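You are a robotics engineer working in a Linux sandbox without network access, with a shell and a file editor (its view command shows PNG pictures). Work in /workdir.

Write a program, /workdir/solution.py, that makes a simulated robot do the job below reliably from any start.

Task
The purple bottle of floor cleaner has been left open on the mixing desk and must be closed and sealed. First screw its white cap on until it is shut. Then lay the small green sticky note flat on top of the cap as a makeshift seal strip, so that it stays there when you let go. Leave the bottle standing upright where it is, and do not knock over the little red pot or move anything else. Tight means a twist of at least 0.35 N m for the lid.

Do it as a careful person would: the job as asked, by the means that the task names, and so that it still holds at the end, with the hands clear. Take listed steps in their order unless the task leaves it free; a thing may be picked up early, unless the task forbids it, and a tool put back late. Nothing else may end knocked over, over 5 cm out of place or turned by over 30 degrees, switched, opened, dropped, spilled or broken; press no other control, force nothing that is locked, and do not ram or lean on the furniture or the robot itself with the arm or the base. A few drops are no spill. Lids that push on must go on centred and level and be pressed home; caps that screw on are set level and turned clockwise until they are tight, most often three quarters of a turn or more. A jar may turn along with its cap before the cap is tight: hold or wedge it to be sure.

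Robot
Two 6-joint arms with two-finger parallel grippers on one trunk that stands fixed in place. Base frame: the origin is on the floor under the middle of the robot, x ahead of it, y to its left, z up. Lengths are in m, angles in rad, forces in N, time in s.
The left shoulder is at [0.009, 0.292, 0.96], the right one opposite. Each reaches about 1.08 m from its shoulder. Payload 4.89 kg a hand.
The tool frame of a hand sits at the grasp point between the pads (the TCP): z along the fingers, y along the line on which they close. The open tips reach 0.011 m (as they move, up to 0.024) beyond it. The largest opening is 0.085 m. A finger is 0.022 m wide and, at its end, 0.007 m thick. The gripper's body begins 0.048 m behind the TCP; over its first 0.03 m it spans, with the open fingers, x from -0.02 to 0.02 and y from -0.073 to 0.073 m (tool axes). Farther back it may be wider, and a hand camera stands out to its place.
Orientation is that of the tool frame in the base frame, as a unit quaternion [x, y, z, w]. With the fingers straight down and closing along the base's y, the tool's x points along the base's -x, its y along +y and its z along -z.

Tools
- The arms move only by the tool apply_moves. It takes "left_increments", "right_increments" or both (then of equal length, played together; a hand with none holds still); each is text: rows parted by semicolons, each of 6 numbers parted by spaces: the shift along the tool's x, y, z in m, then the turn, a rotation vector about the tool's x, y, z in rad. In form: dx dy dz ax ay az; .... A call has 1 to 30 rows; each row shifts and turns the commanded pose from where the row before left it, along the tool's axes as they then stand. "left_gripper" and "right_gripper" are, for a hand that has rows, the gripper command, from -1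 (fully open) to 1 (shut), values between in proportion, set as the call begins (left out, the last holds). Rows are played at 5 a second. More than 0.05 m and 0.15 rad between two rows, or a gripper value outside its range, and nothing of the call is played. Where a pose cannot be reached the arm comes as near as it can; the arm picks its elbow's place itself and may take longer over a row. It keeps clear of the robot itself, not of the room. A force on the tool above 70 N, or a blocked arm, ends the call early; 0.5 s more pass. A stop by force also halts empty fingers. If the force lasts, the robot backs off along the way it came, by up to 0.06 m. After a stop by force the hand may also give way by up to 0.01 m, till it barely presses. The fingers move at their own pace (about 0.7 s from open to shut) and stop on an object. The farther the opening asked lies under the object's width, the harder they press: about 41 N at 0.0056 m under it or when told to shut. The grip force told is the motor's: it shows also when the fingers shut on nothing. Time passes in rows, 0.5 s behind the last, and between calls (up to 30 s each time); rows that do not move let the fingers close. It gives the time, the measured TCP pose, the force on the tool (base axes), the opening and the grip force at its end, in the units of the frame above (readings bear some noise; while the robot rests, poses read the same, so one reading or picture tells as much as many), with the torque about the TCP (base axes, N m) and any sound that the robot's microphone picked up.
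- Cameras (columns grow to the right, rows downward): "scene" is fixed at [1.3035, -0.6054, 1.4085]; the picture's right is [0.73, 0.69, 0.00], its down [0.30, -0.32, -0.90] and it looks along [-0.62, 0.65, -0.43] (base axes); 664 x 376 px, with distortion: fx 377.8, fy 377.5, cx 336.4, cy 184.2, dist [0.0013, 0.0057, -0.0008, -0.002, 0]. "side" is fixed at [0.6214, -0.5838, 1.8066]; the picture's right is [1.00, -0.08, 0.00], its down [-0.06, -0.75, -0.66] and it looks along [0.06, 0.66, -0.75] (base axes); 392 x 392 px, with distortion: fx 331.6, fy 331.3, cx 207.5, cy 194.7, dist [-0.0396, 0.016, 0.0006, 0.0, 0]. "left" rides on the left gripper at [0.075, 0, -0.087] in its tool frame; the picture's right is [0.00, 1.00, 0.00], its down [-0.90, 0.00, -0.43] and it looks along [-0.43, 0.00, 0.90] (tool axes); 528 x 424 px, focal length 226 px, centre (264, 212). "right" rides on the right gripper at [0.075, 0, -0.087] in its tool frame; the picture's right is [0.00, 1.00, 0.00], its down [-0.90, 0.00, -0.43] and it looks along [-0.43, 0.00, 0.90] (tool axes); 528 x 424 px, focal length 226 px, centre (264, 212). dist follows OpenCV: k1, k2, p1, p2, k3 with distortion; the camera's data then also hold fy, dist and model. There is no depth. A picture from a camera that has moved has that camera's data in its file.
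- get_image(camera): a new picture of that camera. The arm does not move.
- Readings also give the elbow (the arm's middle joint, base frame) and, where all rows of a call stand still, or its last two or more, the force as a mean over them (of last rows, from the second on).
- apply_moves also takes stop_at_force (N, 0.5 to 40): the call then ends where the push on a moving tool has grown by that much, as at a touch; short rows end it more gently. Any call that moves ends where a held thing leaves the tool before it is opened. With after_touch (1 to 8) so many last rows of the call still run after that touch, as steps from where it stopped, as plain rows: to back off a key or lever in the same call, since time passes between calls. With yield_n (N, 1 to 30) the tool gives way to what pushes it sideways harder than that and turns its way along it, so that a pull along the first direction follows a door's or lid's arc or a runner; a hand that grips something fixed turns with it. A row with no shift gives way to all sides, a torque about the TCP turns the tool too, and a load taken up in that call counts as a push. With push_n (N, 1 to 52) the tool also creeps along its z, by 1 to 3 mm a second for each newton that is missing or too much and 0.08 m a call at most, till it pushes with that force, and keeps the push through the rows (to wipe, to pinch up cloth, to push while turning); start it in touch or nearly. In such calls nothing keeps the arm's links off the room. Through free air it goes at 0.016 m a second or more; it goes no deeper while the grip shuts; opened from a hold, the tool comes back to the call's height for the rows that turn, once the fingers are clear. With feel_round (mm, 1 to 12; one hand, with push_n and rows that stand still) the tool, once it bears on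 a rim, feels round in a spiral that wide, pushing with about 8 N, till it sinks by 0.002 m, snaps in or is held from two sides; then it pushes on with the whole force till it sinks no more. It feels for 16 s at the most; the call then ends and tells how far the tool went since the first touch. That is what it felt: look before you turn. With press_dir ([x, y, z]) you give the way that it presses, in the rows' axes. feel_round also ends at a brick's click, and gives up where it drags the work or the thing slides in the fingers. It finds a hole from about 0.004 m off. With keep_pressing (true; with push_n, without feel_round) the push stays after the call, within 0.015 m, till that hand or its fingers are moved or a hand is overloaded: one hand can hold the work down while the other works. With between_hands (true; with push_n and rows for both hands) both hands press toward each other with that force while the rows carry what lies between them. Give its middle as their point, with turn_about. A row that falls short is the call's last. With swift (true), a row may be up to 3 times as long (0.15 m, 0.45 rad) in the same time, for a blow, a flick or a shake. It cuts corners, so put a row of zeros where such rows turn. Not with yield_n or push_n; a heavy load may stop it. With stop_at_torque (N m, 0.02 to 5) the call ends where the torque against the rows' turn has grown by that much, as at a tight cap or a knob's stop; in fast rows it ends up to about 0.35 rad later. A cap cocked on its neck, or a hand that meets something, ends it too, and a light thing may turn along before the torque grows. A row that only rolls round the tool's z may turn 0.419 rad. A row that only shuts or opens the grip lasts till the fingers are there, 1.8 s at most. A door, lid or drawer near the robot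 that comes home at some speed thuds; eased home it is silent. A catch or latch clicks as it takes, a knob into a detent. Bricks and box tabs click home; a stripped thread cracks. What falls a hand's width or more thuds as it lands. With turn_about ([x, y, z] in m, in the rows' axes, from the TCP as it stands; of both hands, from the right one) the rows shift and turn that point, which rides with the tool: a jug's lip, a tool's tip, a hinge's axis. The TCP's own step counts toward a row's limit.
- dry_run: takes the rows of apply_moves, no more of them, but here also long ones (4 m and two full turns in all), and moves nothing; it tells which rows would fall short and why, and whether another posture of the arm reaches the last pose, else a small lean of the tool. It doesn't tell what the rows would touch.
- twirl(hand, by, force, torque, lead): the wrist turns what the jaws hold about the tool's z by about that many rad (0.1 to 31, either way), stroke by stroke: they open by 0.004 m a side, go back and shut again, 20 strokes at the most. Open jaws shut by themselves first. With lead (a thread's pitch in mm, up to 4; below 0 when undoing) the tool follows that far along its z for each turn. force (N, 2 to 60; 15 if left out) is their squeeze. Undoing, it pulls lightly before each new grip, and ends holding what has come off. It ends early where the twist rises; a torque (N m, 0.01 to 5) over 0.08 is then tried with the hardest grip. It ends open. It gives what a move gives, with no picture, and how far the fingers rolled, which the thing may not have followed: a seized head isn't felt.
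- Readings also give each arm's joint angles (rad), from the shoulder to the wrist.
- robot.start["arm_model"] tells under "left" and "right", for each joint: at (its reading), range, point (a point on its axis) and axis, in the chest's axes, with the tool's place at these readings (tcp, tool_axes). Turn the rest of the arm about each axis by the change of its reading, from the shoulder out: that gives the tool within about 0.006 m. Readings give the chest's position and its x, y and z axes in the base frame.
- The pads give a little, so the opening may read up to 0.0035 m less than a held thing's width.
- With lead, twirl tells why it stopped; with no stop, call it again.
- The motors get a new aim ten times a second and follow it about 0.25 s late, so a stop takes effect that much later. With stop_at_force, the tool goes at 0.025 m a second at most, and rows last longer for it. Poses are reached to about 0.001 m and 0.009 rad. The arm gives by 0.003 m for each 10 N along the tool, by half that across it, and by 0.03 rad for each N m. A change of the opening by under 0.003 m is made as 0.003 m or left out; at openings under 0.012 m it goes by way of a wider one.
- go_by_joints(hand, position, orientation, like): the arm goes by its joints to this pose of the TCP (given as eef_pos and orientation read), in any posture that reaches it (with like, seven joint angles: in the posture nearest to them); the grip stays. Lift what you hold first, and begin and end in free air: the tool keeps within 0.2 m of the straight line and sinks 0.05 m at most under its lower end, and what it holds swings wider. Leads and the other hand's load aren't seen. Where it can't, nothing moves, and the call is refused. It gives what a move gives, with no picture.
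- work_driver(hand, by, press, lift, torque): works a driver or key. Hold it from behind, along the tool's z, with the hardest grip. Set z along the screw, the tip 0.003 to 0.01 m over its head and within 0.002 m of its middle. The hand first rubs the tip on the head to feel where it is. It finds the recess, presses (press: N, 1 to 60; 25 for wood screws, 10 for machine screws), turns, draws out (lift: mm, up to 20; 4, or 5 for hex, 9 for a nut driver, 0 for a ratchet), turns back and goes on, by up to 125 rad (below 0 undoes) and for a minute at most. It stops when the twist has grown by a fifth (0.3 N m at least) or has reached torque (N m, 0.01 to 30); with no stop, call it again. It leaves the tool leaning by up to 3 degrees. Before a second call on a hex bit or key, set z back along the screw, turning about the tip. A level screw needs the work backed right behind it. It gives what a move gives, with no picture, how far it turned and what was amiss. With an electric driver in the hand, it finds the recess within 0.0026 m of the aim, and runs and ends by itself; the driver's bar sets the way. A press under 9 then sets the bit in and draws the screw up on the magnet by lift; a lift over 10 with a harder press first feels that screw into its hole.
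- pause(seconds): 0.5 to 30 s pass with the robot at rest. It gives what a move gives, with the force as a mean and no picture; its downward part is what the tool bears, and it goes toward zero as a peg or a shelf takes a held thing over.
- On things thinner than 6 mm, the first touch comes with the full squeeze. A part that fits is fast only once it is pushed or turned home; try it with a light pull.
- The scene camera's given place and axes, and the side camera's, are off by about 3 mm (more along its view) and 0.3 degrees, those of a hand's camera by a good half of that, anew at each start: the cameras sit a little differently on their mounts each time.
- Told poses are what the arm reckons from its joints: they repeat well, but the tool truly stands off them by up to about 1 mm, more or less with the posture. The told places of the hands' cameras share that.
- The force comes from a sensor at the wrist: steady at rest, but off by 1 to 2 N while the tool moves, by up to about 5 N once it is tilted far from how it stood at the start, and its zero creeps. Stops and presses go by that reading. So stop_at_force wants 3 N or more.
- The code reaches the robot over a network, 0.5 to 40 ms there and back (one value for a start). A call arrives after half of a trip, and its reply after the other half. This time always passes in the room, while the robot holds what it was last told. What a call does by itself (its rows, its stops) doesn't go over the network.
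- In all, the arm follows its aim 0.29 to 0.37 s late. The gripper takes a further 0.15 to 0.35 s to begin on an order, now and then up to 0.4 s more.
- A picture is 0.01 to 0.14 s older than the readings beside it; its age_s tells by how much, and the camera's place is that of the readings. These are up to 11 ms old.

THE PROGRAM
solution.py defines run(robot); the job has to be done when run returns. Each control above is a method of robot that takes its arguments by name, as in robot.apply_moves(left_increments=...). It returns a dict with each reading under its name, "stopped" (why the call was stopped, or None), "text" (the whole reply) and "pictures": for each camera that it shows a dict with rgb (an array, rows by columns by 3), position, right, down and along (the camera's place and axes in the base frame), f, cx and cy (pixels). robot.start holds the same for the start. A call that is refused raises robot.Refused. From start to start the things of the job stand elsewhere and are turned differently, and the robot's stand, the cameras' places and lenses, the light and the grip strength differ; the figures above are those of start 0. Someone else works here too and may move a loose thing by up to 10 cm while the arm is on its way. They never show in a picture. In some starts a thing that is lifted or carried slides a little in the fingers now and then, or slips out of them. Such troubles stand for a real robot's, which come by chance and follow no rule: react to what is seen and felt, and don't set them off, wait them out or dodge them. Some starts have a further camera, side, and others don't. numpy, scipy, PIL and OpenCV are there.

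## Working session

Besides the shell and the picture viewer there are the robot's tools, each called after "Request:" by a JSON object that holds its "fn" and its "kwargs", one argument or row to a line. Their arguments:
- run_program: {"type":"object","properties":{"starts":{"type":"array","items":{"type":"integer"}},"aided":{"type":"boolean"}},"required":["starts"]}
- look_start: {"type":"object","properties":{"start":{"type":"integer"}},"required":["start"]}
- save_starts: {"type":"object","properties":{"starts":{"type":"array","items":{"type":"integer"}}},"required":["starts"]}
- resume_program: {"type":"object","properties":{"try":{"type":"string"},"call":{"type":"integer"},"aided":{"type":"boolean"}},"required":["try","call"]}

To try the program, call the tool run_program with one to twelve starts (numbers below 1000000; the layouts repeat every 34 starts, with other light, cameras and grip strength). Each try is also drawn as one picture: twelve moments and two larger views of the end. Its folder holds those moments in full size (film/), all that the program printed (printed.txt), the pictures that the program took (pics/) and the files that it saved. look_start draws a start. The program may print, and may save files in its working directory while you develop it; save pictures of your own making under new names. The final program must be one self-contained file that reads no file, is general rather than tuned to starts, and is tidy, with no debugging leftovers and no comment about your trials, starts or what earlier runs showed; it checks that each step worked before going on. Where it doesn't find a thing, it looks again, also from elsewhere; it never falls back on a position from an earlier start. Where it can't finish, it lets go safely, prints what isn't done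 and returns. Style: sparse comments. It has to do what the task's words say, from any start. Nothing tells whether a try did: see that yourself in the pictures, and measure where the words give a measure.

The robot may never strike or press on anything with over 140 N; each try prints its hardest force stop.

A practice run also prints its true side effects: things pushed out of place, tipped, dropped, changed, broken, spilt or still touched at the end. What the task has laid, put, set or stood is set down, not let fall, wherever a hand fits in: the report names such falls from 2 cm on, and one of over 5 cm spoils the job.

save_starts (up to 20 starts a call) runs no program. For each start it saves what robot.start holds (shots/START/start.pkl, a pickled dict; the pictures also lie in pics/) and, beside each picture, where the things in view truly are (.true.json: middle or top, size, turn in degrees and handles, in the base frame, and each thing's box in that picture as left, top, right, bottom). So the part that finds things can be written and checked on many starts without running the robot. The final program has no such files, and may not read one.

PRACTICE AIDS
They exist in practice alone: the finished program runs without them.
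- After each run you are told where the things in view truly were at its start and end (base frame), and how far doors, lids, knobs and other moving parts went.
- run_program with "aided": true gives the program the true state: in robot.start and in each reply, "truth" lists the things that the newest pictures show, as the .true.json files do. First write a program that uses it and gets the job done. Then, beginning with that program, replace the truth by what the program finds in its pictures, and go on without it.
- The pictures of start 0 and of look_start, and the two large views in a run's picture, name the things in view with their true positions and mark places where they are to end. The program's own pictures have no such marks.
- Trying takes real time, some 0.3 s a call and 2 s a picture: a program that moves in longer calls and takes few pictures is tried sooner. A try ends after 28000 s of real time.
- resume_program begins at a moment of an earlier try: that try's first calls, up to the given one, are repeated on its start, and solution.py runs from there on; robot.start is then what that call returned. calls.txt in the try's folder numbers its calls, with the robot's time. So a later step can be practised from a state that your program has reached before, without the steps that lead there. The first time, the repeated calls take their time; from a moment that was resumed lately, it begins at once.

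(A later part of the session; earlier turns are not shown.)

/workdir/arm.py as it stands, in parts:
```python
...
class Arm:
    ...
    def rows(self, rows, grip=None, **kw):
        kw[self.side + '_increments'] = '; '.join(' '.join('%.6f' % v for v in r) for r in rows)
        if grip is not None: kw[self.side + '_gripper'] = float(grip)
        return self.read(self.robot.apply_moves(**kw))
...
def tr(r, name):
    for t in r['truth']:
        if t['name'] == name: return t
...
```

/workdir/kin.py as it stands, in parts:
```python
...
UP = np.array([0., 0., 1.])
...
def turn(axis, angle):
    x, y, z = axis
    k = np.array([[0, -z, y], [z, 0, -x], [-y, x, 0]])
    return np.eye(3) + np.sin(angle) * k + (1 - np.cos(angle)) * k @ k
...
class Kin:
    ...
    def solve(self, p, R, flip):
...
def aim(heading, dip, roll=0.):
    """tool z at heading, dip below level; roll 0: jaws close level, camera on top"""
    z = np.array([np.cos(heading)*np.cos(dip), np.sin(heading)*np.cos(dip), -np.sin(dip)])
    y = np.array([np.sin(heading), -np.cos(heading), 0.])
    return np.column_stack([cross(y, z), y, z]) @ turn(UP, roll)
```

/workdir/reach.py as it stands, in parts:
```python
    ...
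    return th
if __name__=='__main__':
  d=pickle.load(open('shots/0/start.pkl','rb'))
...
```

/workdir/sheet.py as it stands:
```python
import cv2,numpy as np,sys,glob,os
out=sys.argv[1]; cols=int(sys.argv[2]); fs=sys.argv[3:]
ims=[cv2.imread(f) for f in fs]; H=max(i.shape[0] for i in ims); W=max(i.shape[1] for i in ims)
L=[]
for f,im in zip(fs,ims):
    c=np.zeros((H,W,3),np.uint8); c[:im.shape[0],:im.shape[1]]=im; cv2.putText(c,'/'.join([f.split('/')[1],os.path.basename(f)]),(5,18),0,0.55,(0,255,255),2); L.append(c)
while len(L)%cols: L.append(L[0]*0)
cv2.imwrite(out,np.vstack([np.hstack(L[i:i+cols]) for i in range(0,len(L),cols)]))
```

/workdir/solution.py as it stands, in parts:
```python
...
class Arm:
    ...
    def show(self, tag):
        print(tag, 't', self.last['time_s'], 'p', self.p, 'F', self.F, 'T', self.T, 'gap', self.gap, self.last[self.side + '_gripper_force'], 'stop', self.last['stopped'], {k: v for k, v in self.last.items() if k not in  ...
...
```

Request:
{"fn": "resume_program", "kwargs": {
  "try": "runs/009_start4",
  "call": 22,
  "aided": true
}}

```text
start 4: the program ran to its end; ended at 53 s after 26 calls; force stops 0; side effects: kick note is still touched; picture: runs/010_start4/film.png
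truly, at the start (base frame, m): cleaner bottle middle [0.805, 0.083, 0.968], turned -6.0 degrees; sticky note middle [0.7, 0.148, 0.894], turned -45.0 degrees; lid middle [0.926, -0.106, 0.853], turned -45.0 degrees
truly, at the end (base frame, m): cleaner bottle middle [0.805, 0.083, 0.968], turned -6.0 degrees; sticky note middle [0.691, 0.149, 0.902], turned -44.0 degrees; lid middle [0.926, -0.106, 0.853], turned -45.0 degrees; earplug pot middle [0.692, 0.143, 0.869], turned -43.0 degrees; desk mat middle [0.597, 0.296, 0.842], turned -45.0 degrees; computer keyboard middle [0.537, 0.329, 0.851], turned -45.0 degrees; reverb fader middle [0.799, 0.353, 0.956], slid to 0.0255 (shut 0.0, open 0.085); controller rewind button middle [0.85, 0.31, 0.956], slid to -0.0 (shut 0.0, open 0.003); controller stop button middle [0.87, 0.29, 0.956], slid to -0.0 (shut 0.0, open 0.003); master fader middle [0.828, 0.344, 0.965], slid to 0.0425 (shut 0.0, open 0.085); standing desk middle [0.693, 0.394, 0.798], slid to -0.0 (shut 0.0, open 0.3); backing fader middle [0.785, 0.379, 0.961], slid to 0.0357 (shut 0.0, open 0.085); controller play button middle [0.89, 0.27, 0.956], slid to -0.0 (shut 0.0, open 0.003); controller record button middle [0.91, 0.251, 0.956], slid to -0.0 (shut 0.0, open 0.003); vocal fader middle [0.77, 0.402, 0.965], slid to 0.0425 (shut 0.0, open 0.085); pad fader middle [0.748, 0.419, 0.963], slid to 0.0382 (shut 0.0, open 0.085)
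truly, parts that move: reverb fader slides from 0 (shut) to 85 (open) mm: 25.5 at the start, 25.5 to 25.5 on the way, 25.5 at the end; backing fader slides from 0 (shut) to 85 (open) mm: 35.7 at the start, 35.7 to 35.7 on the way, 35.7 at the end; keys fader slides from 0 (shut) to 85 (open) mm: 32.3 at the start, 32.3 to 32.3 on the way, 32.3 at the end; pad fader slides from 0 (shut) to 85 (open) mm: 38.2 at the start, 38.2 to 38.2 on the way, 38.2 at the end; vocal fader slides from 0 (shut) to 85 (open) mm: 42.5 at the start, 42.5 to 42.5 on the way, 42.5 at the end; guitar fader slides from 0 (shut) to 85 (open) mm: 34 at the start, 34 to 34 on the way, 34 at the end; master fader slides from 0 (shut) to 85 (open) mm: 42.5 at the start, 42.5 to 42.5 on the way, 42.5 at the end; bass fader slides from 0 (shut) to 85 (open) mm: 42.5 at the start, 42.5 to 42.5 on the way, 42.5 at the end
p [0.6586 0.1477 0.9054] F [-0.65, -2.35, -2.61] T [ 0.04 -0.32  0.3 ]
       [([0.704, 0.149, 0.897], -44.0, 11), ([0.699, 0.149, 0.872], -44.0, 11)]
p [0.6587 0.1475 0.9043] F [-0.78, -2.48, -1.86] T [ 0.05 -0.29  0.34]
       [([0.704, 0.149, 0.896], -44.0, 11), ([0.699, 0.149, 0.871], -44.0, 11)]
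p [0.6581 0.1474 0.9035] F [-2.12, -2.07, 1.11] T [ 0.04 -0.32  0.27]
       [([0.703, 0.149, 0.895], -44.0, 10), ([0.699, 0.149, 0.871], -44.0, 10)]
p [0.6584 0.1477 0.9027] F [-2.64, -1.98, 2.41] T [ 0.03 -0.36  0.22]
       [([0.703, 0.149, 0.895], -44.0, 8), ([0.7, 0.149, 0.871], -44.0, 8)]
p [0.6566 0.1472 0.9015] F [-1.54, -2.03, 0.42] T [ 0.06 -0.29  0.28]
       [([0.702, 0.149, 0.895], -44.0, 6), ([0.699, 0.149, 0.87], -44.0, 6)]
p [0.6548 0.1473 0.9016] F [-0.16, -2.04, -1.39] T [ 0.07 -0.19  0.27]
       [([0.7, 0.148, 0.895], -44.0, 4), ([0.698, 0.148, 0.87], -44.0, 4)]
p [0.6527 0.1475 0.9012] F [0.05, -1.85, -1.8] T [ 0.05 -0.32  0.18]
       [([0.698, 0.149, 0.896], -43.0, 4), ([0.697, 0.148, 0.87], -43.0, 3)]
p [0.6508 0.1477 0.9015] F [-0.08, -1.9, -2.23] T [ 0.05 -0.35  0.23]
       [([0.696, 0.149, 0.896], -43.0, 5), ([0.695, 0.147, 0.87], -43.0, 4)]
p [0.6488 0.1471 0.9012] F [0.17, -1.97, -2.1] T [ 0.07 -0.3   0.24]
       [([0.694, 0.148, 0.896], -43.0, 5), ([0.693, 0.146, 0.87], -43.0, 5)]
p [0.6465 0.1476 0.9015] F [-0.21, -2.17, -2.03] T [ 0.08 -0.31  0.3 ]
       [([0.692, 0.149, 0.896], -43.0, 7), ([0.692, 0.146, 0.87], -43.0, 6)]
p [0.6465 0.1476 0.904 ] F [-0.05, -1.97, -2.23] T [ 0.04 -0.26  0.2 ]
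       [([0.692, 0.149, 0.896], -44.0, 8), ([0.692, 0.143, 0.869], -43.0, 0)]
p [0.6465 0.1475 0.9071] F [-0.03, -2.15, -2.29] T [ 0.04 -0.22  0.25]
       [([0.691, 0.149, 0.899], -44.0, 11), ([0.692, 0.143, 0.869], -43.0, 0)]
p [0.6465 0.1476 0.9101] F [-0.35, -2.5, -2.0] T [ 0.04 -0.24  0.34]
       [([0.691, 0.149, 0.902], -44.0, 11), ([0.692, 0.143, 0.869], -43.0, 0)]
```

```bash
cd /workdir; cat > zoom.py <<'E'
import cv2,numpy as np,sys,os
out=sys.argv[1]; cols=int(sys.argv[2]); x0,y0,x1,y1,k=[int(v) for v in sys.argv[3].split(',')]; fs=sys.argv[4:]
L=[]
for f in fs:
    c=cv2.resize(cv2.imread(f)[y0:y1,x0:x1],None,fx=k,fy=k,interpolation=cv2.INTER_CUBIC); cv2.putText(c,'/'.join([f.split('/')[1],os.path.basename(f)]),(5,18),0,0.5,(0,255,255),1); L.append(c)
while len(L)%cols: L.append(L[0]*0)
cv2.imwrite(out,np.vstack([np.hstack(L[i:i+cols]) for i in range(0,len(L),cols)]))
E
python3 zoom.py v/s.png 4 230,175,360,275,3 $(ls runs/010_start4/pics/*_left.png | tail -n 13)
```

```text
(no output)
```

View /workdir/v/s.png

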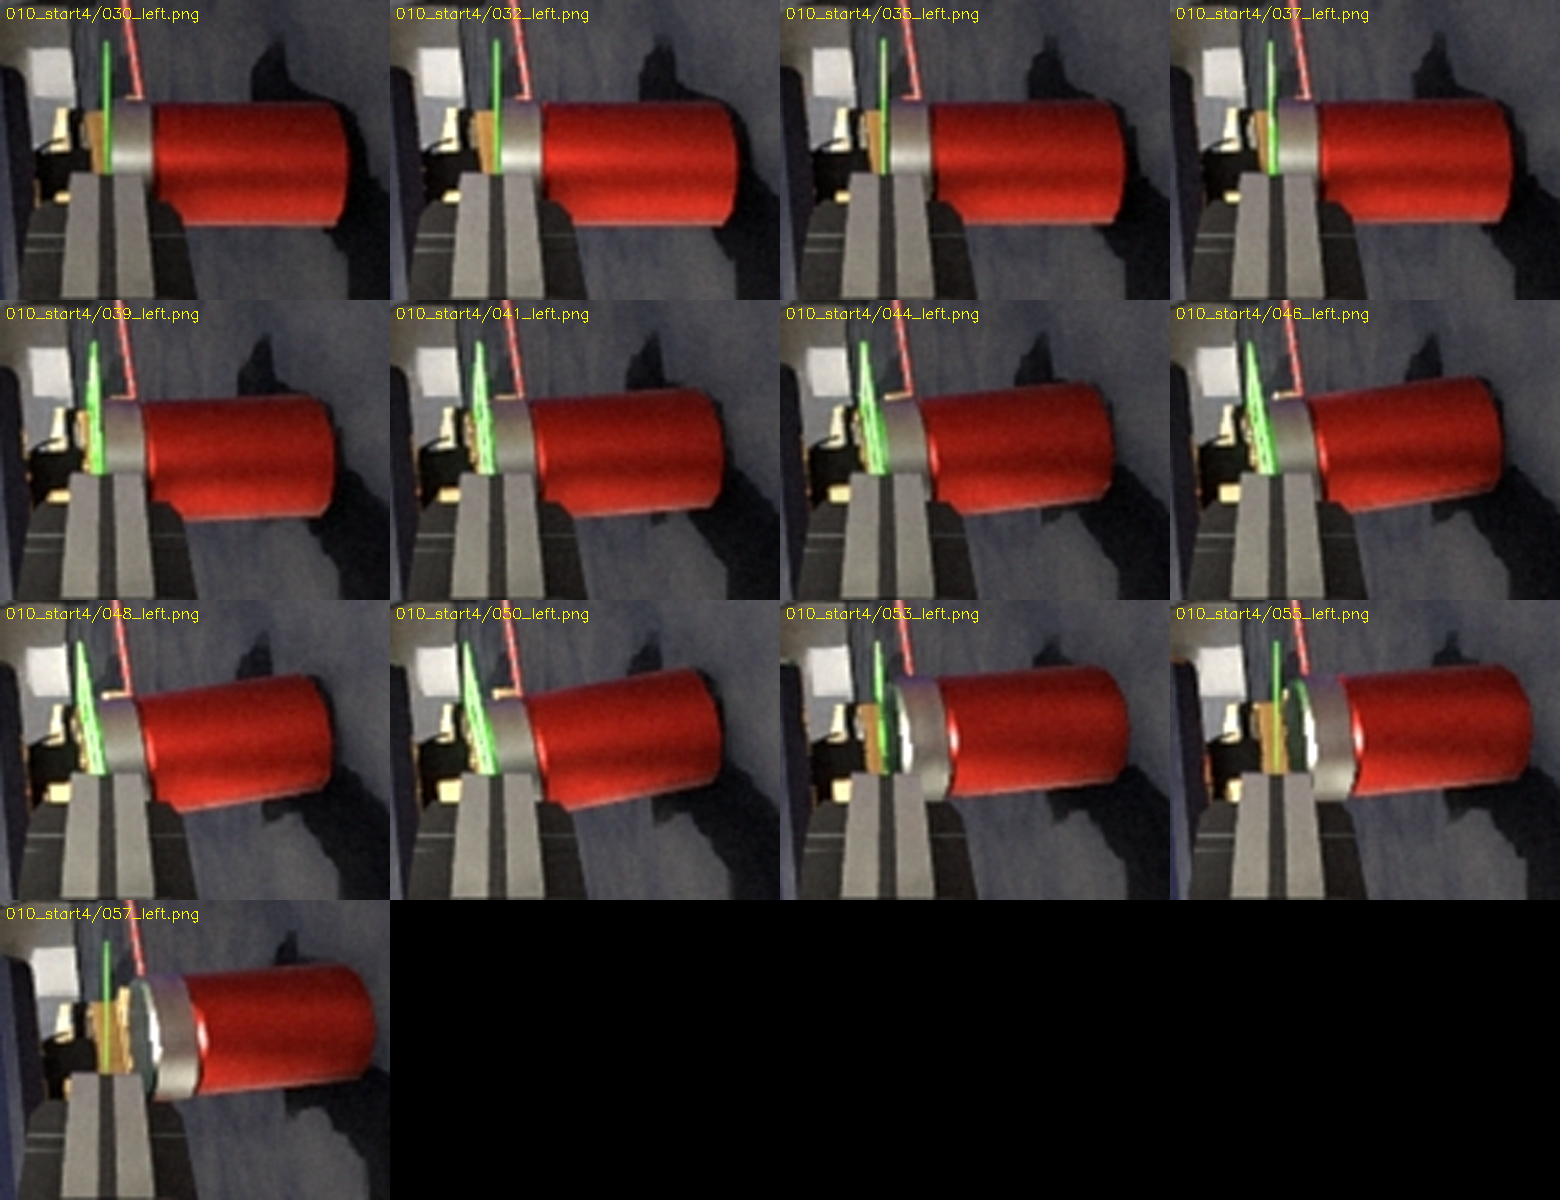

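```bash
cd /workdir; cat > e3.py <<'E'
def run(robot):
    A = Arm(robot, 'left')
    nm = ('sticky note', 'earplug pot')
    def st():
        r = robot.get_image(camera='left')
        o = [t and (t['centre'], t['yaw'], t['tilt']) for t in [tr(r,n) for n in nm]]
        print('      ', o); return o
    def sh(v, **k): A.rows([np.r_[A.R.T @ v, 0, 0, 0]] + [np.zeros(6)] * 2, **k); print('p', A.p, 'F', A.last['left_mean force'], 'T', A.T)
    u = np.array([1., 0, 0])
    sh(UP * 0.004); st()
    robot.pause(seconds=20); st()
    for dn, dr in [(3, 0), (4.5, 0), (6, 0), (4.5, 2), (4.5, 4), (4.5, 6), (4.5, 8), (4.5, 10)]:
        print('down', dn, 'drag', dr)
        sh(-UP * (0.004 + dn / 1000))
        if dr: sh(-u * dr / 1000)
        st()
        sh(UP * (0.004 + dn / 1000)); o = st()
        if o[1][2] < 3: break
E
cat kin.py arm.py e3.py > solution.py
```

```text
(no output)
```

Request:
{"fn": "resume_program", "kwargs": {
  "try": "runs/009_start4",
  "call": 22,
  "aided": true
}}

```text
start 4: the program ran to its end; ended at 85 s after 41 calls; force stops 0; side effects: kick note is still touched; picture: runs/011_start4/film.png
truly, at the start (base frame, m): cleaner bottle middle [0.805, 0.083, 0.968], turned -6.0 degrees; sticky note middle [0.7, 0.148, 0.894], turned -45.0 degrees; lid middle [0.926, -0.106, 0.853], turned -45.0 degrees
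truly, at the end (base frame, m): cleaner bottle middle [0.805, 0.083, 0.968], turned -6.0 degrees; sticky note middle [0.674, 0.149, 0.901], turned -44.0 degrees; lid middle [0.926, -0.106, 0.853], turned -45.0 degrees; earplug pot middle [0.669, 0.149, 0.876], turned -44.0 degrees; desk mat middle [0.598, 0.296, 0.842], turned -45.0 degrees; computer keyboard middle [0.537, 0.329, 0.851], turned -45.0 degrees; reverb fader middle [0.799, 0.353, 0.956], slid to 0.0254 (shut 0.0, open 0.085); standing desk middle [0.693, 0.394, 0.798], slid to -0.0 (shut 0.0, open 0.3); controller rewind button middle [0.85, 0.31, 0.956], slid to -0.0 (shut 0.0, open 0.003); backing fader middle [0.785, 0.379, 0.961], slid to 0.0356 (shut 0.0, open 0.085); controller stop button middle [0.87, 0.29, 0.956], slid to -0.0 (shut 0.0, open 0.003); master fader middle [0.828, 0.344, 0.965], slid to 0.0424 (shut 0.0, open 0.085); controller play button middle [0.89, 0.27, 0.956], slid to -0.0 (shut 0.0, open 0.003); vocal fader middle [0.77, 0.402, 0.965], slid to 0.0424 (shut 0.0, open 0.085); pad fader middle [0.748, 0.419, 0.963], slid to 0.0382 (shut 0.0, open 0.085); controller record button middle [0.91, 0.251, 0.956], slid to -0.0 (shut 0.0, open 0.003)
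truly, parts that move: reverb fader slides from 0 (shut) to 85 (open) mm: 25.5 at the start, 25.4 to 25.5 on the way, 25.4 at the end; controller rewind button slides from 0 (shut) to 3 (open) mm: -0 at the start, -0 to -0 on the way, -0 at the end; controller stop button slides from 0 (shut) to 3 (open) mm: -0 at the start, -0 to -0 on the way, -0 at the end; master fader slides from 0 (shut) to 85 (open) mm: 42.5 at the start, 42.4 to 42.5 on the way, 42.4 at the end; controller play button slides from 0 (shut) to 3 (open) mm: -0 at the start, -0 to -0 on the way, -0 at the end; backing fader slides from 0 (shut) to 85 (open) mm: 35.7 at the start, 35.6 to 35.7 on the way, 35.6 at the end; standing desk slides from 0 (shut) to 300 (open) mm: -0 at the start, -0 to -0 on the way, -0 at the end; controller record button slides from 0 (shut) to 3 (open) mm: -0 at the start, -0 to -0 on the way, -0 at the end
-2.86, -2.0, 3.43] T [ 0.06 -0.35  0.33]
       [([0.704, 0.149, 0.895], -44.0, 9), ([0.7, 0.149, 0.871], -44.0, 9)]
p [0.6592 0.1479 0.9098] F [-0.69, -2.33, -2.27] T [ 0.04 -0.27  0.29]
       [([0.704, 0.149, 0.901], -44.0, 11), ([0.699, 0.149, 0.876], -44.0, 11)]
down 6 drag 0
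p [0.6576 0.1476 0.902 ] F [-4.43, -1.79, 6.23] T [ 0.09 -0.38  0.3 ]
       [([0.703, 0.149, 0.895], -44.0, 8), ([0.699, 0.149, 0.87], -44.0, 8)]
p [0.6589 0.1471 0.9097] F [-0.61, -2.02, -2.32] T [ 0.02 -0.29  0.21]
       [([0.704, 0.148, 0.901], -44.0, 11), ([0.699, 0.148, 0.876], -44.0, 11)]
down 4.5 drag 2
p [0.6582 0.1469 0.9029] F [-2.53, -2.28, 2.77] T [ 0.05 -0.27  0.31]
p [0.6566 0.1475 0.9016] F [-2.07, -2.16, 1.45] T [ 0.05 -0.31  0.25]
       [([0.702, 0.149, 0.895], -44.0, 6), ([0.699, 0.149, 0.87], -44.0, 6)]
p [0.6575 0.1482 0.9094] F [-0.69, -2.79, -2.43] T [ 0.06 -0.32  0.37]
       [([0.702, 0.149, 0.901], -44.0, 11), ([0.698, 0.149, 0.876], -44.0, 11)]
down 4.5 drag 4
p [0.6557 0.1475 0.9026] F [-2.96, -1.82, 2.9] T [ 0.06 -0.33  0.27]
p [0.6533 0.1481 0.9014] F [-0.05, -2.68, -0.89] T [ 0.05 -0.27  0.34]
       [([0.699, 0.149, 0.895], -44.0, 5), ([0.696, 0.149, 0.87], -44.0, 5)]
p [0.6533 0.1482 0.91  ] F [0.07, -2.18, -2.9] T [ 0.03 -0.37  0.26]
       [([0.698, 0.149, 0.901], -44.0, 11), ([0.694, 0.149, 0.876], -44.0, 11)]
down 4.5 drag 6
p [0.6522 0.1477 0.9028] F [-2.24, -1.96, 2.05] T [ 0.06 -0.3   0.28]
p [0.6472 0.1474 0.9013] F [0.03, -1.98, -1.47] T [ 0.06 -0.26  0.27]
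       [([0.692, 0.149, 0.895], -44.0, 4), ([0.691, 0.148, 0.87], -44.0, 4)]
p [0.6469 0.1476 0.9093] F [-0.1, -2.18, -2.49] T [ 0.03 -0.32  0.22]
       [([0.692, 0.149, 0.901], -44.0, 11), ([0.687, 0.149, 0.876], -44.0, 11)]
down 4.5 drag 8
p [0.6468 0.147  0.9032] F [-2.35, -2.41, 1.83] T [ 0.06 -0.32  0.33]
p [0.639  0.1476 0.9011] F [-0.09, -2.13, -1.48] T [ 0.07 -0.24  0.26]
       [([0.684, 0.149, 0.896], -43.0, 4), ([0.683, 0.147, 0.87], -43.0, 4)]
p [0.639  0.1474 0.9093] F [-0.64, -2.14, -2.53] T [ 0.04 -0.32  0.24]
       [([0.684, 0.149, 0.901], -44.0, 11), ([0.679, 0.149, 0.876], -44.0, 11)]
down 4.5 drag 10
p [0.6381 0.1473 0.903 ] F [-2.49, -1.85, 3.03] T [ 0.05 -0.37  0.29]
p [0.6289 0.148  0.9011] F [-0.09, -2.12, -1.26] T [ 0.04 -0.23  0.26]
       [([0.674, 0.149, 0.896], -43.0, 5), ([0.673, 0.147, 0.87], -43.0, 5)]
p [0.6292 0.1478 0.9095] F [-0.64, -2.06, -2.87] T [ 0.01 -0.35  0.2 ]
       [([0.674, 0.149, 0.901], -44.0, 11), ([0.669, 0.149, 0.876], -44.0, 11)]
```

```bash
cd /workdir; cat > arm.py <<'E'
import time, pickle, cv2
class Arm:
    def __init__(self, robot, side):
        self.robot, self.side, self.kin = robot, side, Kin(robot.start, side)
        self.read(robot.start); self.cp, self.cR = self.p, self.R
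    def read(self, r):
        s = self.side; self.last = r
        self.p = np.array(r[s + '_eef_pos']); self.R = Rot.from_quat(r[s + '_orientation']).as_matrix()
        self.F = np.array(r.get(s + '_mean force', r[s + '_ft_force'])); self.T = np.array(r[s + '_ft_torque'])
        self.gap = r[s + '_finger_gap']; self.q = np.array(r[s + '_joint angles'])[[0, 1, 3, 4, 5, 6]]
        return r
    def play(self, poses, grip=None, **kw):
        if grip is not None: kw[self.side + '_gripper'] = float(grip)
        for i in range(0, len(poses), 30):
            rows, p, R = [], self.cp, self.cR
            for p1, R1 in poses[i:i + 30]:
                rows.append(np.r_[R.T @ (p1 - p), Rot.from_matrix(R.T @ R1).as_rotvec()]); p, R = p1, R1
            kw[self.side + '_increments'] = '; '.join(' '.join('%.6f' % v for v in r) for r in rows)
            r = self.read(self.robot.apply_moves(**kw))
            if r['stopped'] or any('out of reach' in k for k in r):
                self.cp, self.cR = self.p, self.R
                return False
            self.cp, self.cR = p, R
        return True
    def path(self, p, R=None, step=0.04, rot=0.12):
        R = self.cR if R is None else R
        w = Rot.from_matrix(self.cR.T @ R).as_rotvec()
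        n = int(max(1, np.ceil(np.linalg.norm(p - self.cp) / step), np.ceil(np.linalg.norm(w) / rot)))
        return [(self.cp + (p - self.cp) * i / n, self.cR @ Rot.from_rotvec(w * i / n).as_matrix()) for i in range(1, n + 1)]
    def line(self, p, R=None, step=0.04, rot=0.12, rest=0, **kw):
        P = self.path(p, R, step, rot)
        return self.play(P + P[-1:] * rest, **kw)
    def grip(self, g): return self.play([(self.cp, self.cR)], grip=g)
    def swing(self, c, axis, angle, n, shift=np.zeros(3), rest=0, **kw):
        P = [(c + turn(axis, angle * i / n) @ (self.cp - c) + shift * i / n, turn(axis, angle * i / n) @ self.cR) for i in range(1, n + 1)]
        return self.play(P + P[-1:] * rest, **kw)
    def joints(self, p, R, flip):
        q = self.kin.solve(p, R, flip)
        self.read(self.robot.go_by_joints(hand=self.side, position=[float(v) for v in p], orientation=[float(v) for v in Rot.from_matrix(R).as_quat()], like=[float(v) for v in np.insert(q, 2, 0)]))
        self.cp, self.cR = p, R
def tr(r, name):
    for t in r['truth']:
        if t['name'] == name: return t
def state(robot, names=('lid','cleaner bottle'), cam='side'):
    r = robot.get_image(camera=cam)
    o = [t and (t['centre'], t['yaw'], t['tilt']) for t in [tr(r,n) for n in names]]
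    print('      ', o); return o
Arm.show = lambda s, tag: print(tag, s.last['time_s'], 'p', s.p, 'e', ((s.p-s.cp)*1000).round(1), 'h %.1f dip %.1f' % (np.degrees(np.arctan2(s.R[1,2], s.R[0,2])), np.degrees(np.arcsin(-s.R[2,2]))), 'F', s.F, 'T', s.T, 'gap', s.gap, s.last[s.side+'_gripper_force'], (s.last['stopped'] or '')[:70], {k: v for k, v in s.last.items() if k not in s.robot.start and k != 'truth' and 'allow' not in k and 'mean' not in k and 'stopped' not in k} or '')
np.set_printoptions(precision=4, suppress=True)
D = np.radians
E
cat > e4.py <<'E'
def run(robot):
    A = Arm(robot, 'right'); L = Arm(robot, 'left')
    b = np.array([0.805, 0.083, 1.04])
    R = aim(D(84), D(25.5), np.pi)
    A.line(b - 0.13 * R[:, 2] + UP * 0.12, R); A.show('a')
    A.line(b - 0.13 * R[:, 2], R); A.show('a')
    robot.get_image(camera='right')
    A.line(b - 0.25 * R[:, 2] + UP * 0.1, R); A.show('a')
    R = aim(D(-6), D(25.5), np.pi)
    L.line(b - 0.13 * R[:, 2] + UP * 0.12, R); L.show('a')
    L.line(b - 0.13 * R[:, 2], R); L.show('a')
    robot.get_image(camera='left'); robot.get_image(camera='scene')
E
cat kin.py arm.py e4.py > solution.py
```

```text
(no output)
```

Request:
{"fn": "run_program", "kwargs": {
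  "starts": [4],
  "aided": true
}}

```text
start 4: the program ran to its end; ended at 11 s after 8 calls; force stops 0; side effects: none; picture: runs/012_start4/film.png
truly, at the start (base frame, m): cleaner bottle middle [0.805, 0.083, 0.968], turned -6.0 degrees; sticky note middle [0.7, 0.148, 0.894], turned -45.0 degrees; lid middle [0.926, -0.106, 0.853], turned -45.0 degrees
truly, at the end (base frame, m): cleaner bottle middle [0.805, 0.083, 0.968], turned -6.0 degrees; sticky note middle [0.7, 0.148, 0.894], turned -45.0 degrees; lid middle [0.926, -0.106, 0.853], turned -45.0 degrees; earplug pot middle [0.7, 0.148, 0.869], turned -45.0 degrees; controller stop button middle [0.87, 0.29, 0.956], slid to -0.0 (shut 0.0, open 0.003); controller play button middle [0.89, 0.27, 0.956], slid to -0.0 (shut 0.0, open 0.003); controller rewind button middle [0.85, 0.31, 0.956], slid to -0.0 (shut 0.0, open 0.003); controller record button middle [0.91, 0.251, 0.956], slid to -0.0 (shut 0.0, open 0.003); reverb fader middle [0.799, 0.353, 0.956], slid to 0.0255 (shut 0.0, open 0.085); master fader middle [0.828, 0.344, 0.965], slid to 0.0425 (shut 0.0, open 0.085); backing fader middle [0.785, 0.379, 0.961], slid to 0.0357 (shut 0.0, open 0.085); jog wheel middle [0.919, 0.304, 0.986], turned to 0.0 degrees (shut 0.0, open 270.0); desk mat middle [0.597, 0.296, 0.842], turned -45.0 degrees; vocal fader middle [0.77, 0.402, 0.965], slid to 0.0425 (shut 0.0, open 0.085); pad fader middle [0.748, 0.419, 0.963], slid to 0.0382 (shut 0.0, open 0.085); controller loop button middle [0.928, 0.353, 1.007], slid to -0.0 (shut 0.0, open 0.003)
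truly, parts that move: controller record button slides from 0 (shut) to 3 (open) mm: -0 at the start, -0 to -0 on the way, -0 at the end; controller play button slides from 0 (shut) to 3 (open) mm: -0 at the start, -0 to -0 on the way, -0 at the end; controller stop button slides from 0 (shut) to 3 (open) mm: -0 at the start, -0 to -0 on the way, -0 at the end; jog wheel turns from 0 (shut) to 270 (open) degrees: 0 at the start, 0 to 0 on the way, 0 at the end; desk up button slides from 0 (shut) to 3 (open) mm: -0 at the start, -0 to -0 on the way, -0 at the end; controller rewind button slides from 0 (shut) to 3 (open) mm: -0 at the start, -0 to -0 on the way, -0 at the end; desk down button slides from 0 (shut) to 3 (open) mm: -0 at the start, -0 to -0 on the way, -0 at the end; keypad dim button slides from 0 (shut) to 3 (open) mm: -0 at the start, -0 to -0 on the way, -0 at the end
a 3.7 p [ 0.7925 -0.0339  1.2161] e [-0.2 -0.2  0.1] h 84.2 dip 25.4 F [0.4 0.5 0.9] T [-0.07  0.02  0.03] gap 0.0853 0.1  
a 5.0 p [ 0.7927 -0.0335  1.0965] e [-0.   0.2  0.5] h 84.1 dip 25.3 F [0.5 0.1 0.9] T [-0.02  0.03  0.07] gap 0.0853 0.1  
a 6.7 p [ 0.781  -0.1414  1.2472] e [-0.4  0.  -0.4] h 83.9 dip 25.4 F [0.1 1.  0.8] T [-0.07  0.01 -0.02] gap 0.0853 0.0  
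a 9.4 p [0.6879 0.0952 1.2156] e [-0.4 -0.1 -0.4] h -5.9 dip 25.8 F [-0.2 -2.  -1.8] T [ 0.08 -0.24  0.22] gap 0.0853 0.1  
a 10.7 p [0.6883 0.0954 1.096 ] e [-0.   0.1  0. ] h -6.0 dip 25.4 F [ 0.2 -2.1 -1.3] T [ 0.11 -0.12  0.24] gap 0.0853 0.1
```

```bash
cd /workdir; python3 sheet.py v/s.png 3 $(ls runs/012_start4/pics/*.png | tail -n 3)
```

```text
(no output)
```

View /workdir/v/s.png

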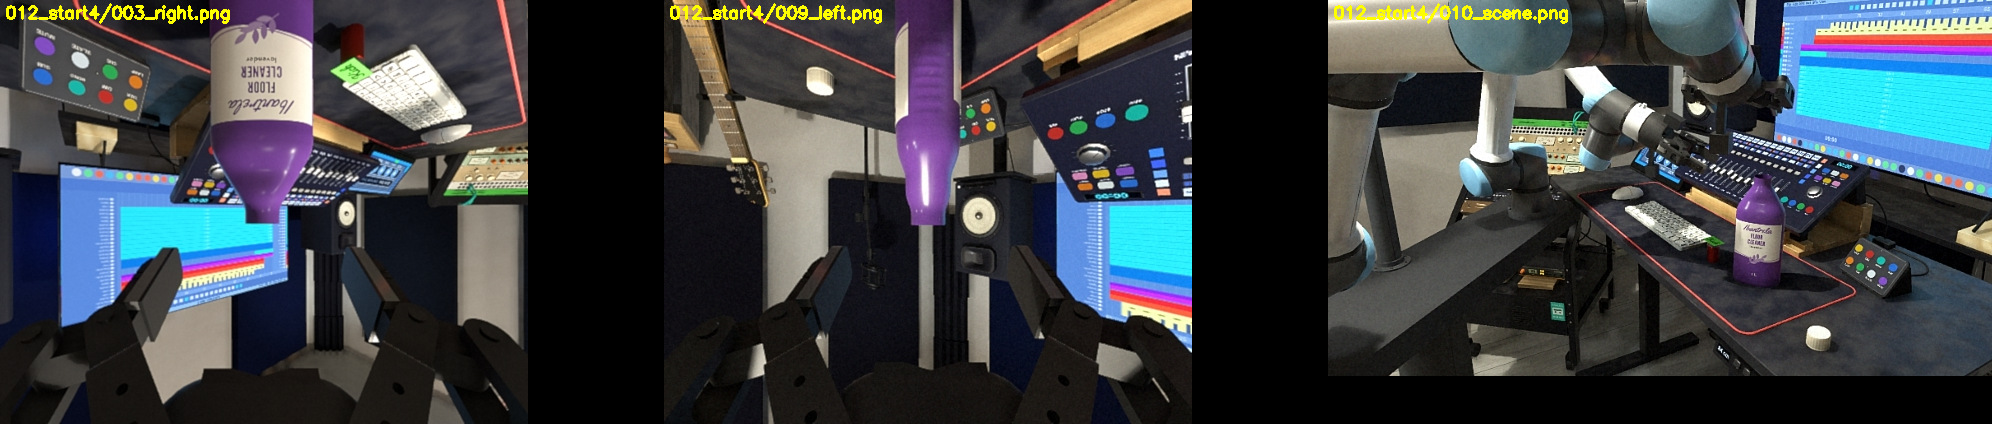

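```bash
cd /workdir; cat > prof.py <<'E'
import cv2,json,numpy as np
def load(f):
    c=json.load(open(f[:-4]+'.json')); c={k:(np.array(v) if isinstance(v,list) else v) for k,v in c.items()}; c['rgb']=cv2.imread(f)[...,::-1].copy(); return c
def proj(c,P):
    d=P-c['position']; z=d@c['along']; return np.stack([c['cx']+c['f']*(d@c['right'])/z,c['cy']+c['f']*(d@c['down'])/z],-1)
if __name__=='__main__':
  out=[]
  for f,h in [('runs/012_start4/pics/003_right.png',84),('runs/012_start4/pics/009_left.png',-6)]:
    c=load(f); h=np.radians(h); v=np.array([np.sin(h),-np.cos(h),0])
    k=7
    xs=np.arange(-65*k,65*k)/k/1000; zs=1.105-np.arange(0,150*k)/k/1000
    P=np.array([0.805,0.083,0])+xs[None,:,None]*v+zs[:,None,None]*np.array([0,0,1.])
    uv=proj(c,P).astype(np.float32)-0.5
    im=cv2.remap(c['rgb'][...,::-1],uv[...,0],uv[...,1],cv2.INTER_CUBIC)
    im=(255*(im/255.)**0.7).astype(np.uint8)
    for x in range(-60,61,10): cv2.line(im,((x+65)*k,0),((x+65)*k,im.shape[0]),(0,255,0),1); cv2.putText(im,str(x),((x+65)*k+2,12),0,0.4,(0,255,255))
    for z in range(1100,950,-10): cv2.line(im,(0,(1105-z)*k),(im.shape[1],(1105-z)*k),(0,255,0),1); cv2.putText(im,str(z),(0,(1105-z)*k-2),0,0.45,(0,255,255))
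    out.append(im)
  cv2.imwrite('v/s.png',np.hstack(out))
E
python3 prof.py
```

```text
(no output)
```

View /workdir/v/s.png

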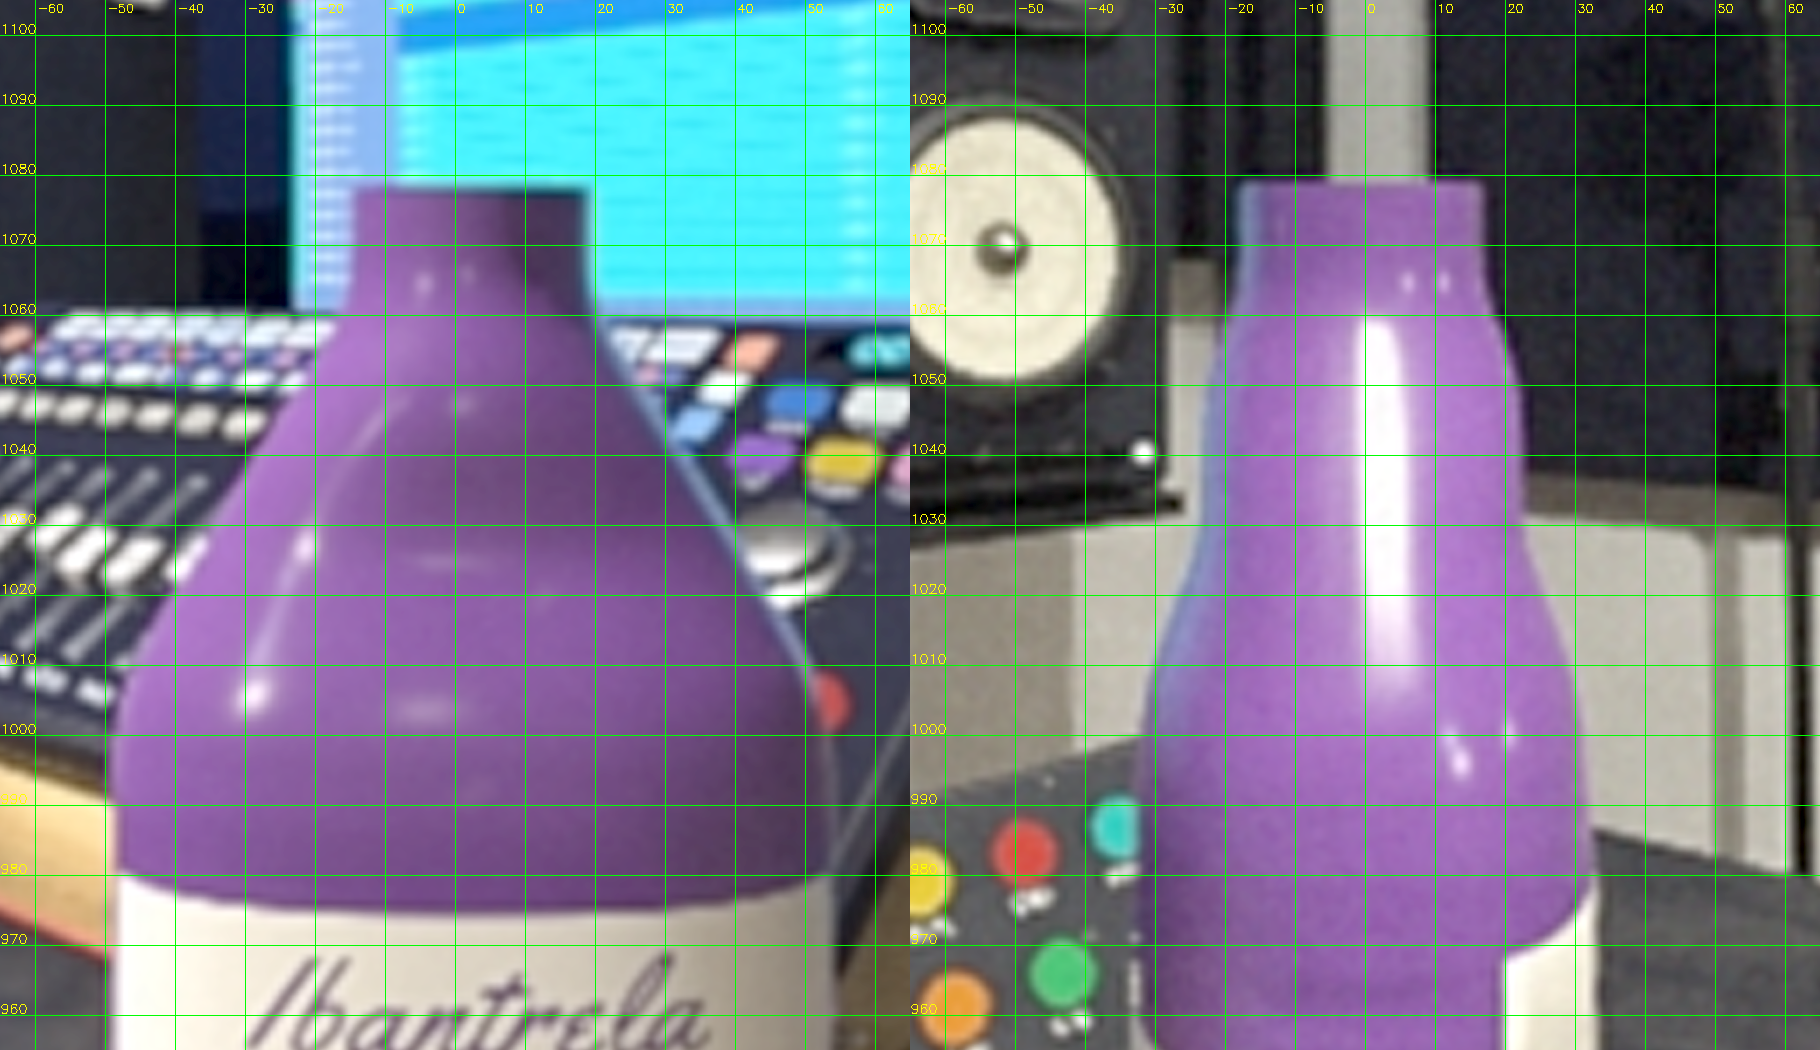

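```bash
cd /workdir; cat > e5.py <<'E'
def run(robot):
    A = Arm(robot, 'right'); L = Arm(robot, 'left')
    cap = np.array(tr(robot.start, 'lid')['centre']); bot = np.array(tr(robot.start, 'cleaner bottle')['centre'])
    rim = bot + UP * 0.109
    hl = np.arctan2(rim[1] - 0.42, rim[0] - 0.06) - D(12)
    R = aim(hl, D(18), np.pi); z = R[:, 2]
    p = rim - UP * 0.033 - 0.008 * z
    L.line(p - 0.11 * z + UP * 0.12, R); L.line(p - 0.11 * z, R); L.show('pre')
    robot.get_image(camera='left')
    L.line(p, R, step=0.01, stop_at_force=5); L.show('at')
    L.grip(1); L.show('hold'); state(robot)
    dip = D(28)
    R = aim(D(35), dip); z = R[:, 2]
    p = cap + UP * 0.007 - 0.008 * z
    A.line(p - 0.12 * z + UP * 0.05, R); A.line(p - 0.06 * z, R); A.line(p, R, step=0.015); A.grip(1); A.show('grip')
    A.line(p + UP * 0.05, R, step=0.02)
    A.line(A.cp - z * 0.05 + UP * 0.25)
    hs = [h for h in range(20, 86) if (lambda q: q is not None and q[2] > 0.25 and 0 < q[5] < 3.03)(A.kin.solve(rim + UP * 0.03 - 0.008 * aim(D(h), dip)[:, 2], aim(D(h), dip), False))]
    h1, h0 = hs[0], hs[-1]; print('range', h1, h0)
    R = aim(D(h0), dip); z = R[:, 2]
    pb = rim + UP * 0.04 - 0.008 * z
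    A.line(pb - 0.10 * z, R); A.show('look')
    robot.get_image(camera='right')
    A.line(pb, R, step=0.02); A.show('over')
    A.line(pb - UP * 0.035, R, step=0.003, stop_at_force=5); A.show('down'); state(robot)
    seat = A.p[2]; c = rim
    total = 0
    for k in range(25):
        A.line(A.cp - UP * 0.003); h = h0
        while h > h1:
            d = min(h - h1, 10 if A.T[2] < 0.15 else 4); h -= d; total += d
            A.swing(c, UP, -D(d), 3, rest=1)
            print('%d:%.2f/%.2f' % (total, A.T[2], A.last['left_ft_torque'][2]), end=' ')
            if A.T[2] > 0.8 or total > 330: A.show('end'); state(robot); robot.get_image(camera='scene'); return
        A.show('turn'); state(robot)
        A.line(np.r_[A.cp[:2], A.p[2]]); A.grip(-0.25)
        A.swing(c, UP, D(h0 - h1), 9); A.grip(1)
E
cat kin.py arm.py e5.py > solution.py
```

```text
(no output)
```

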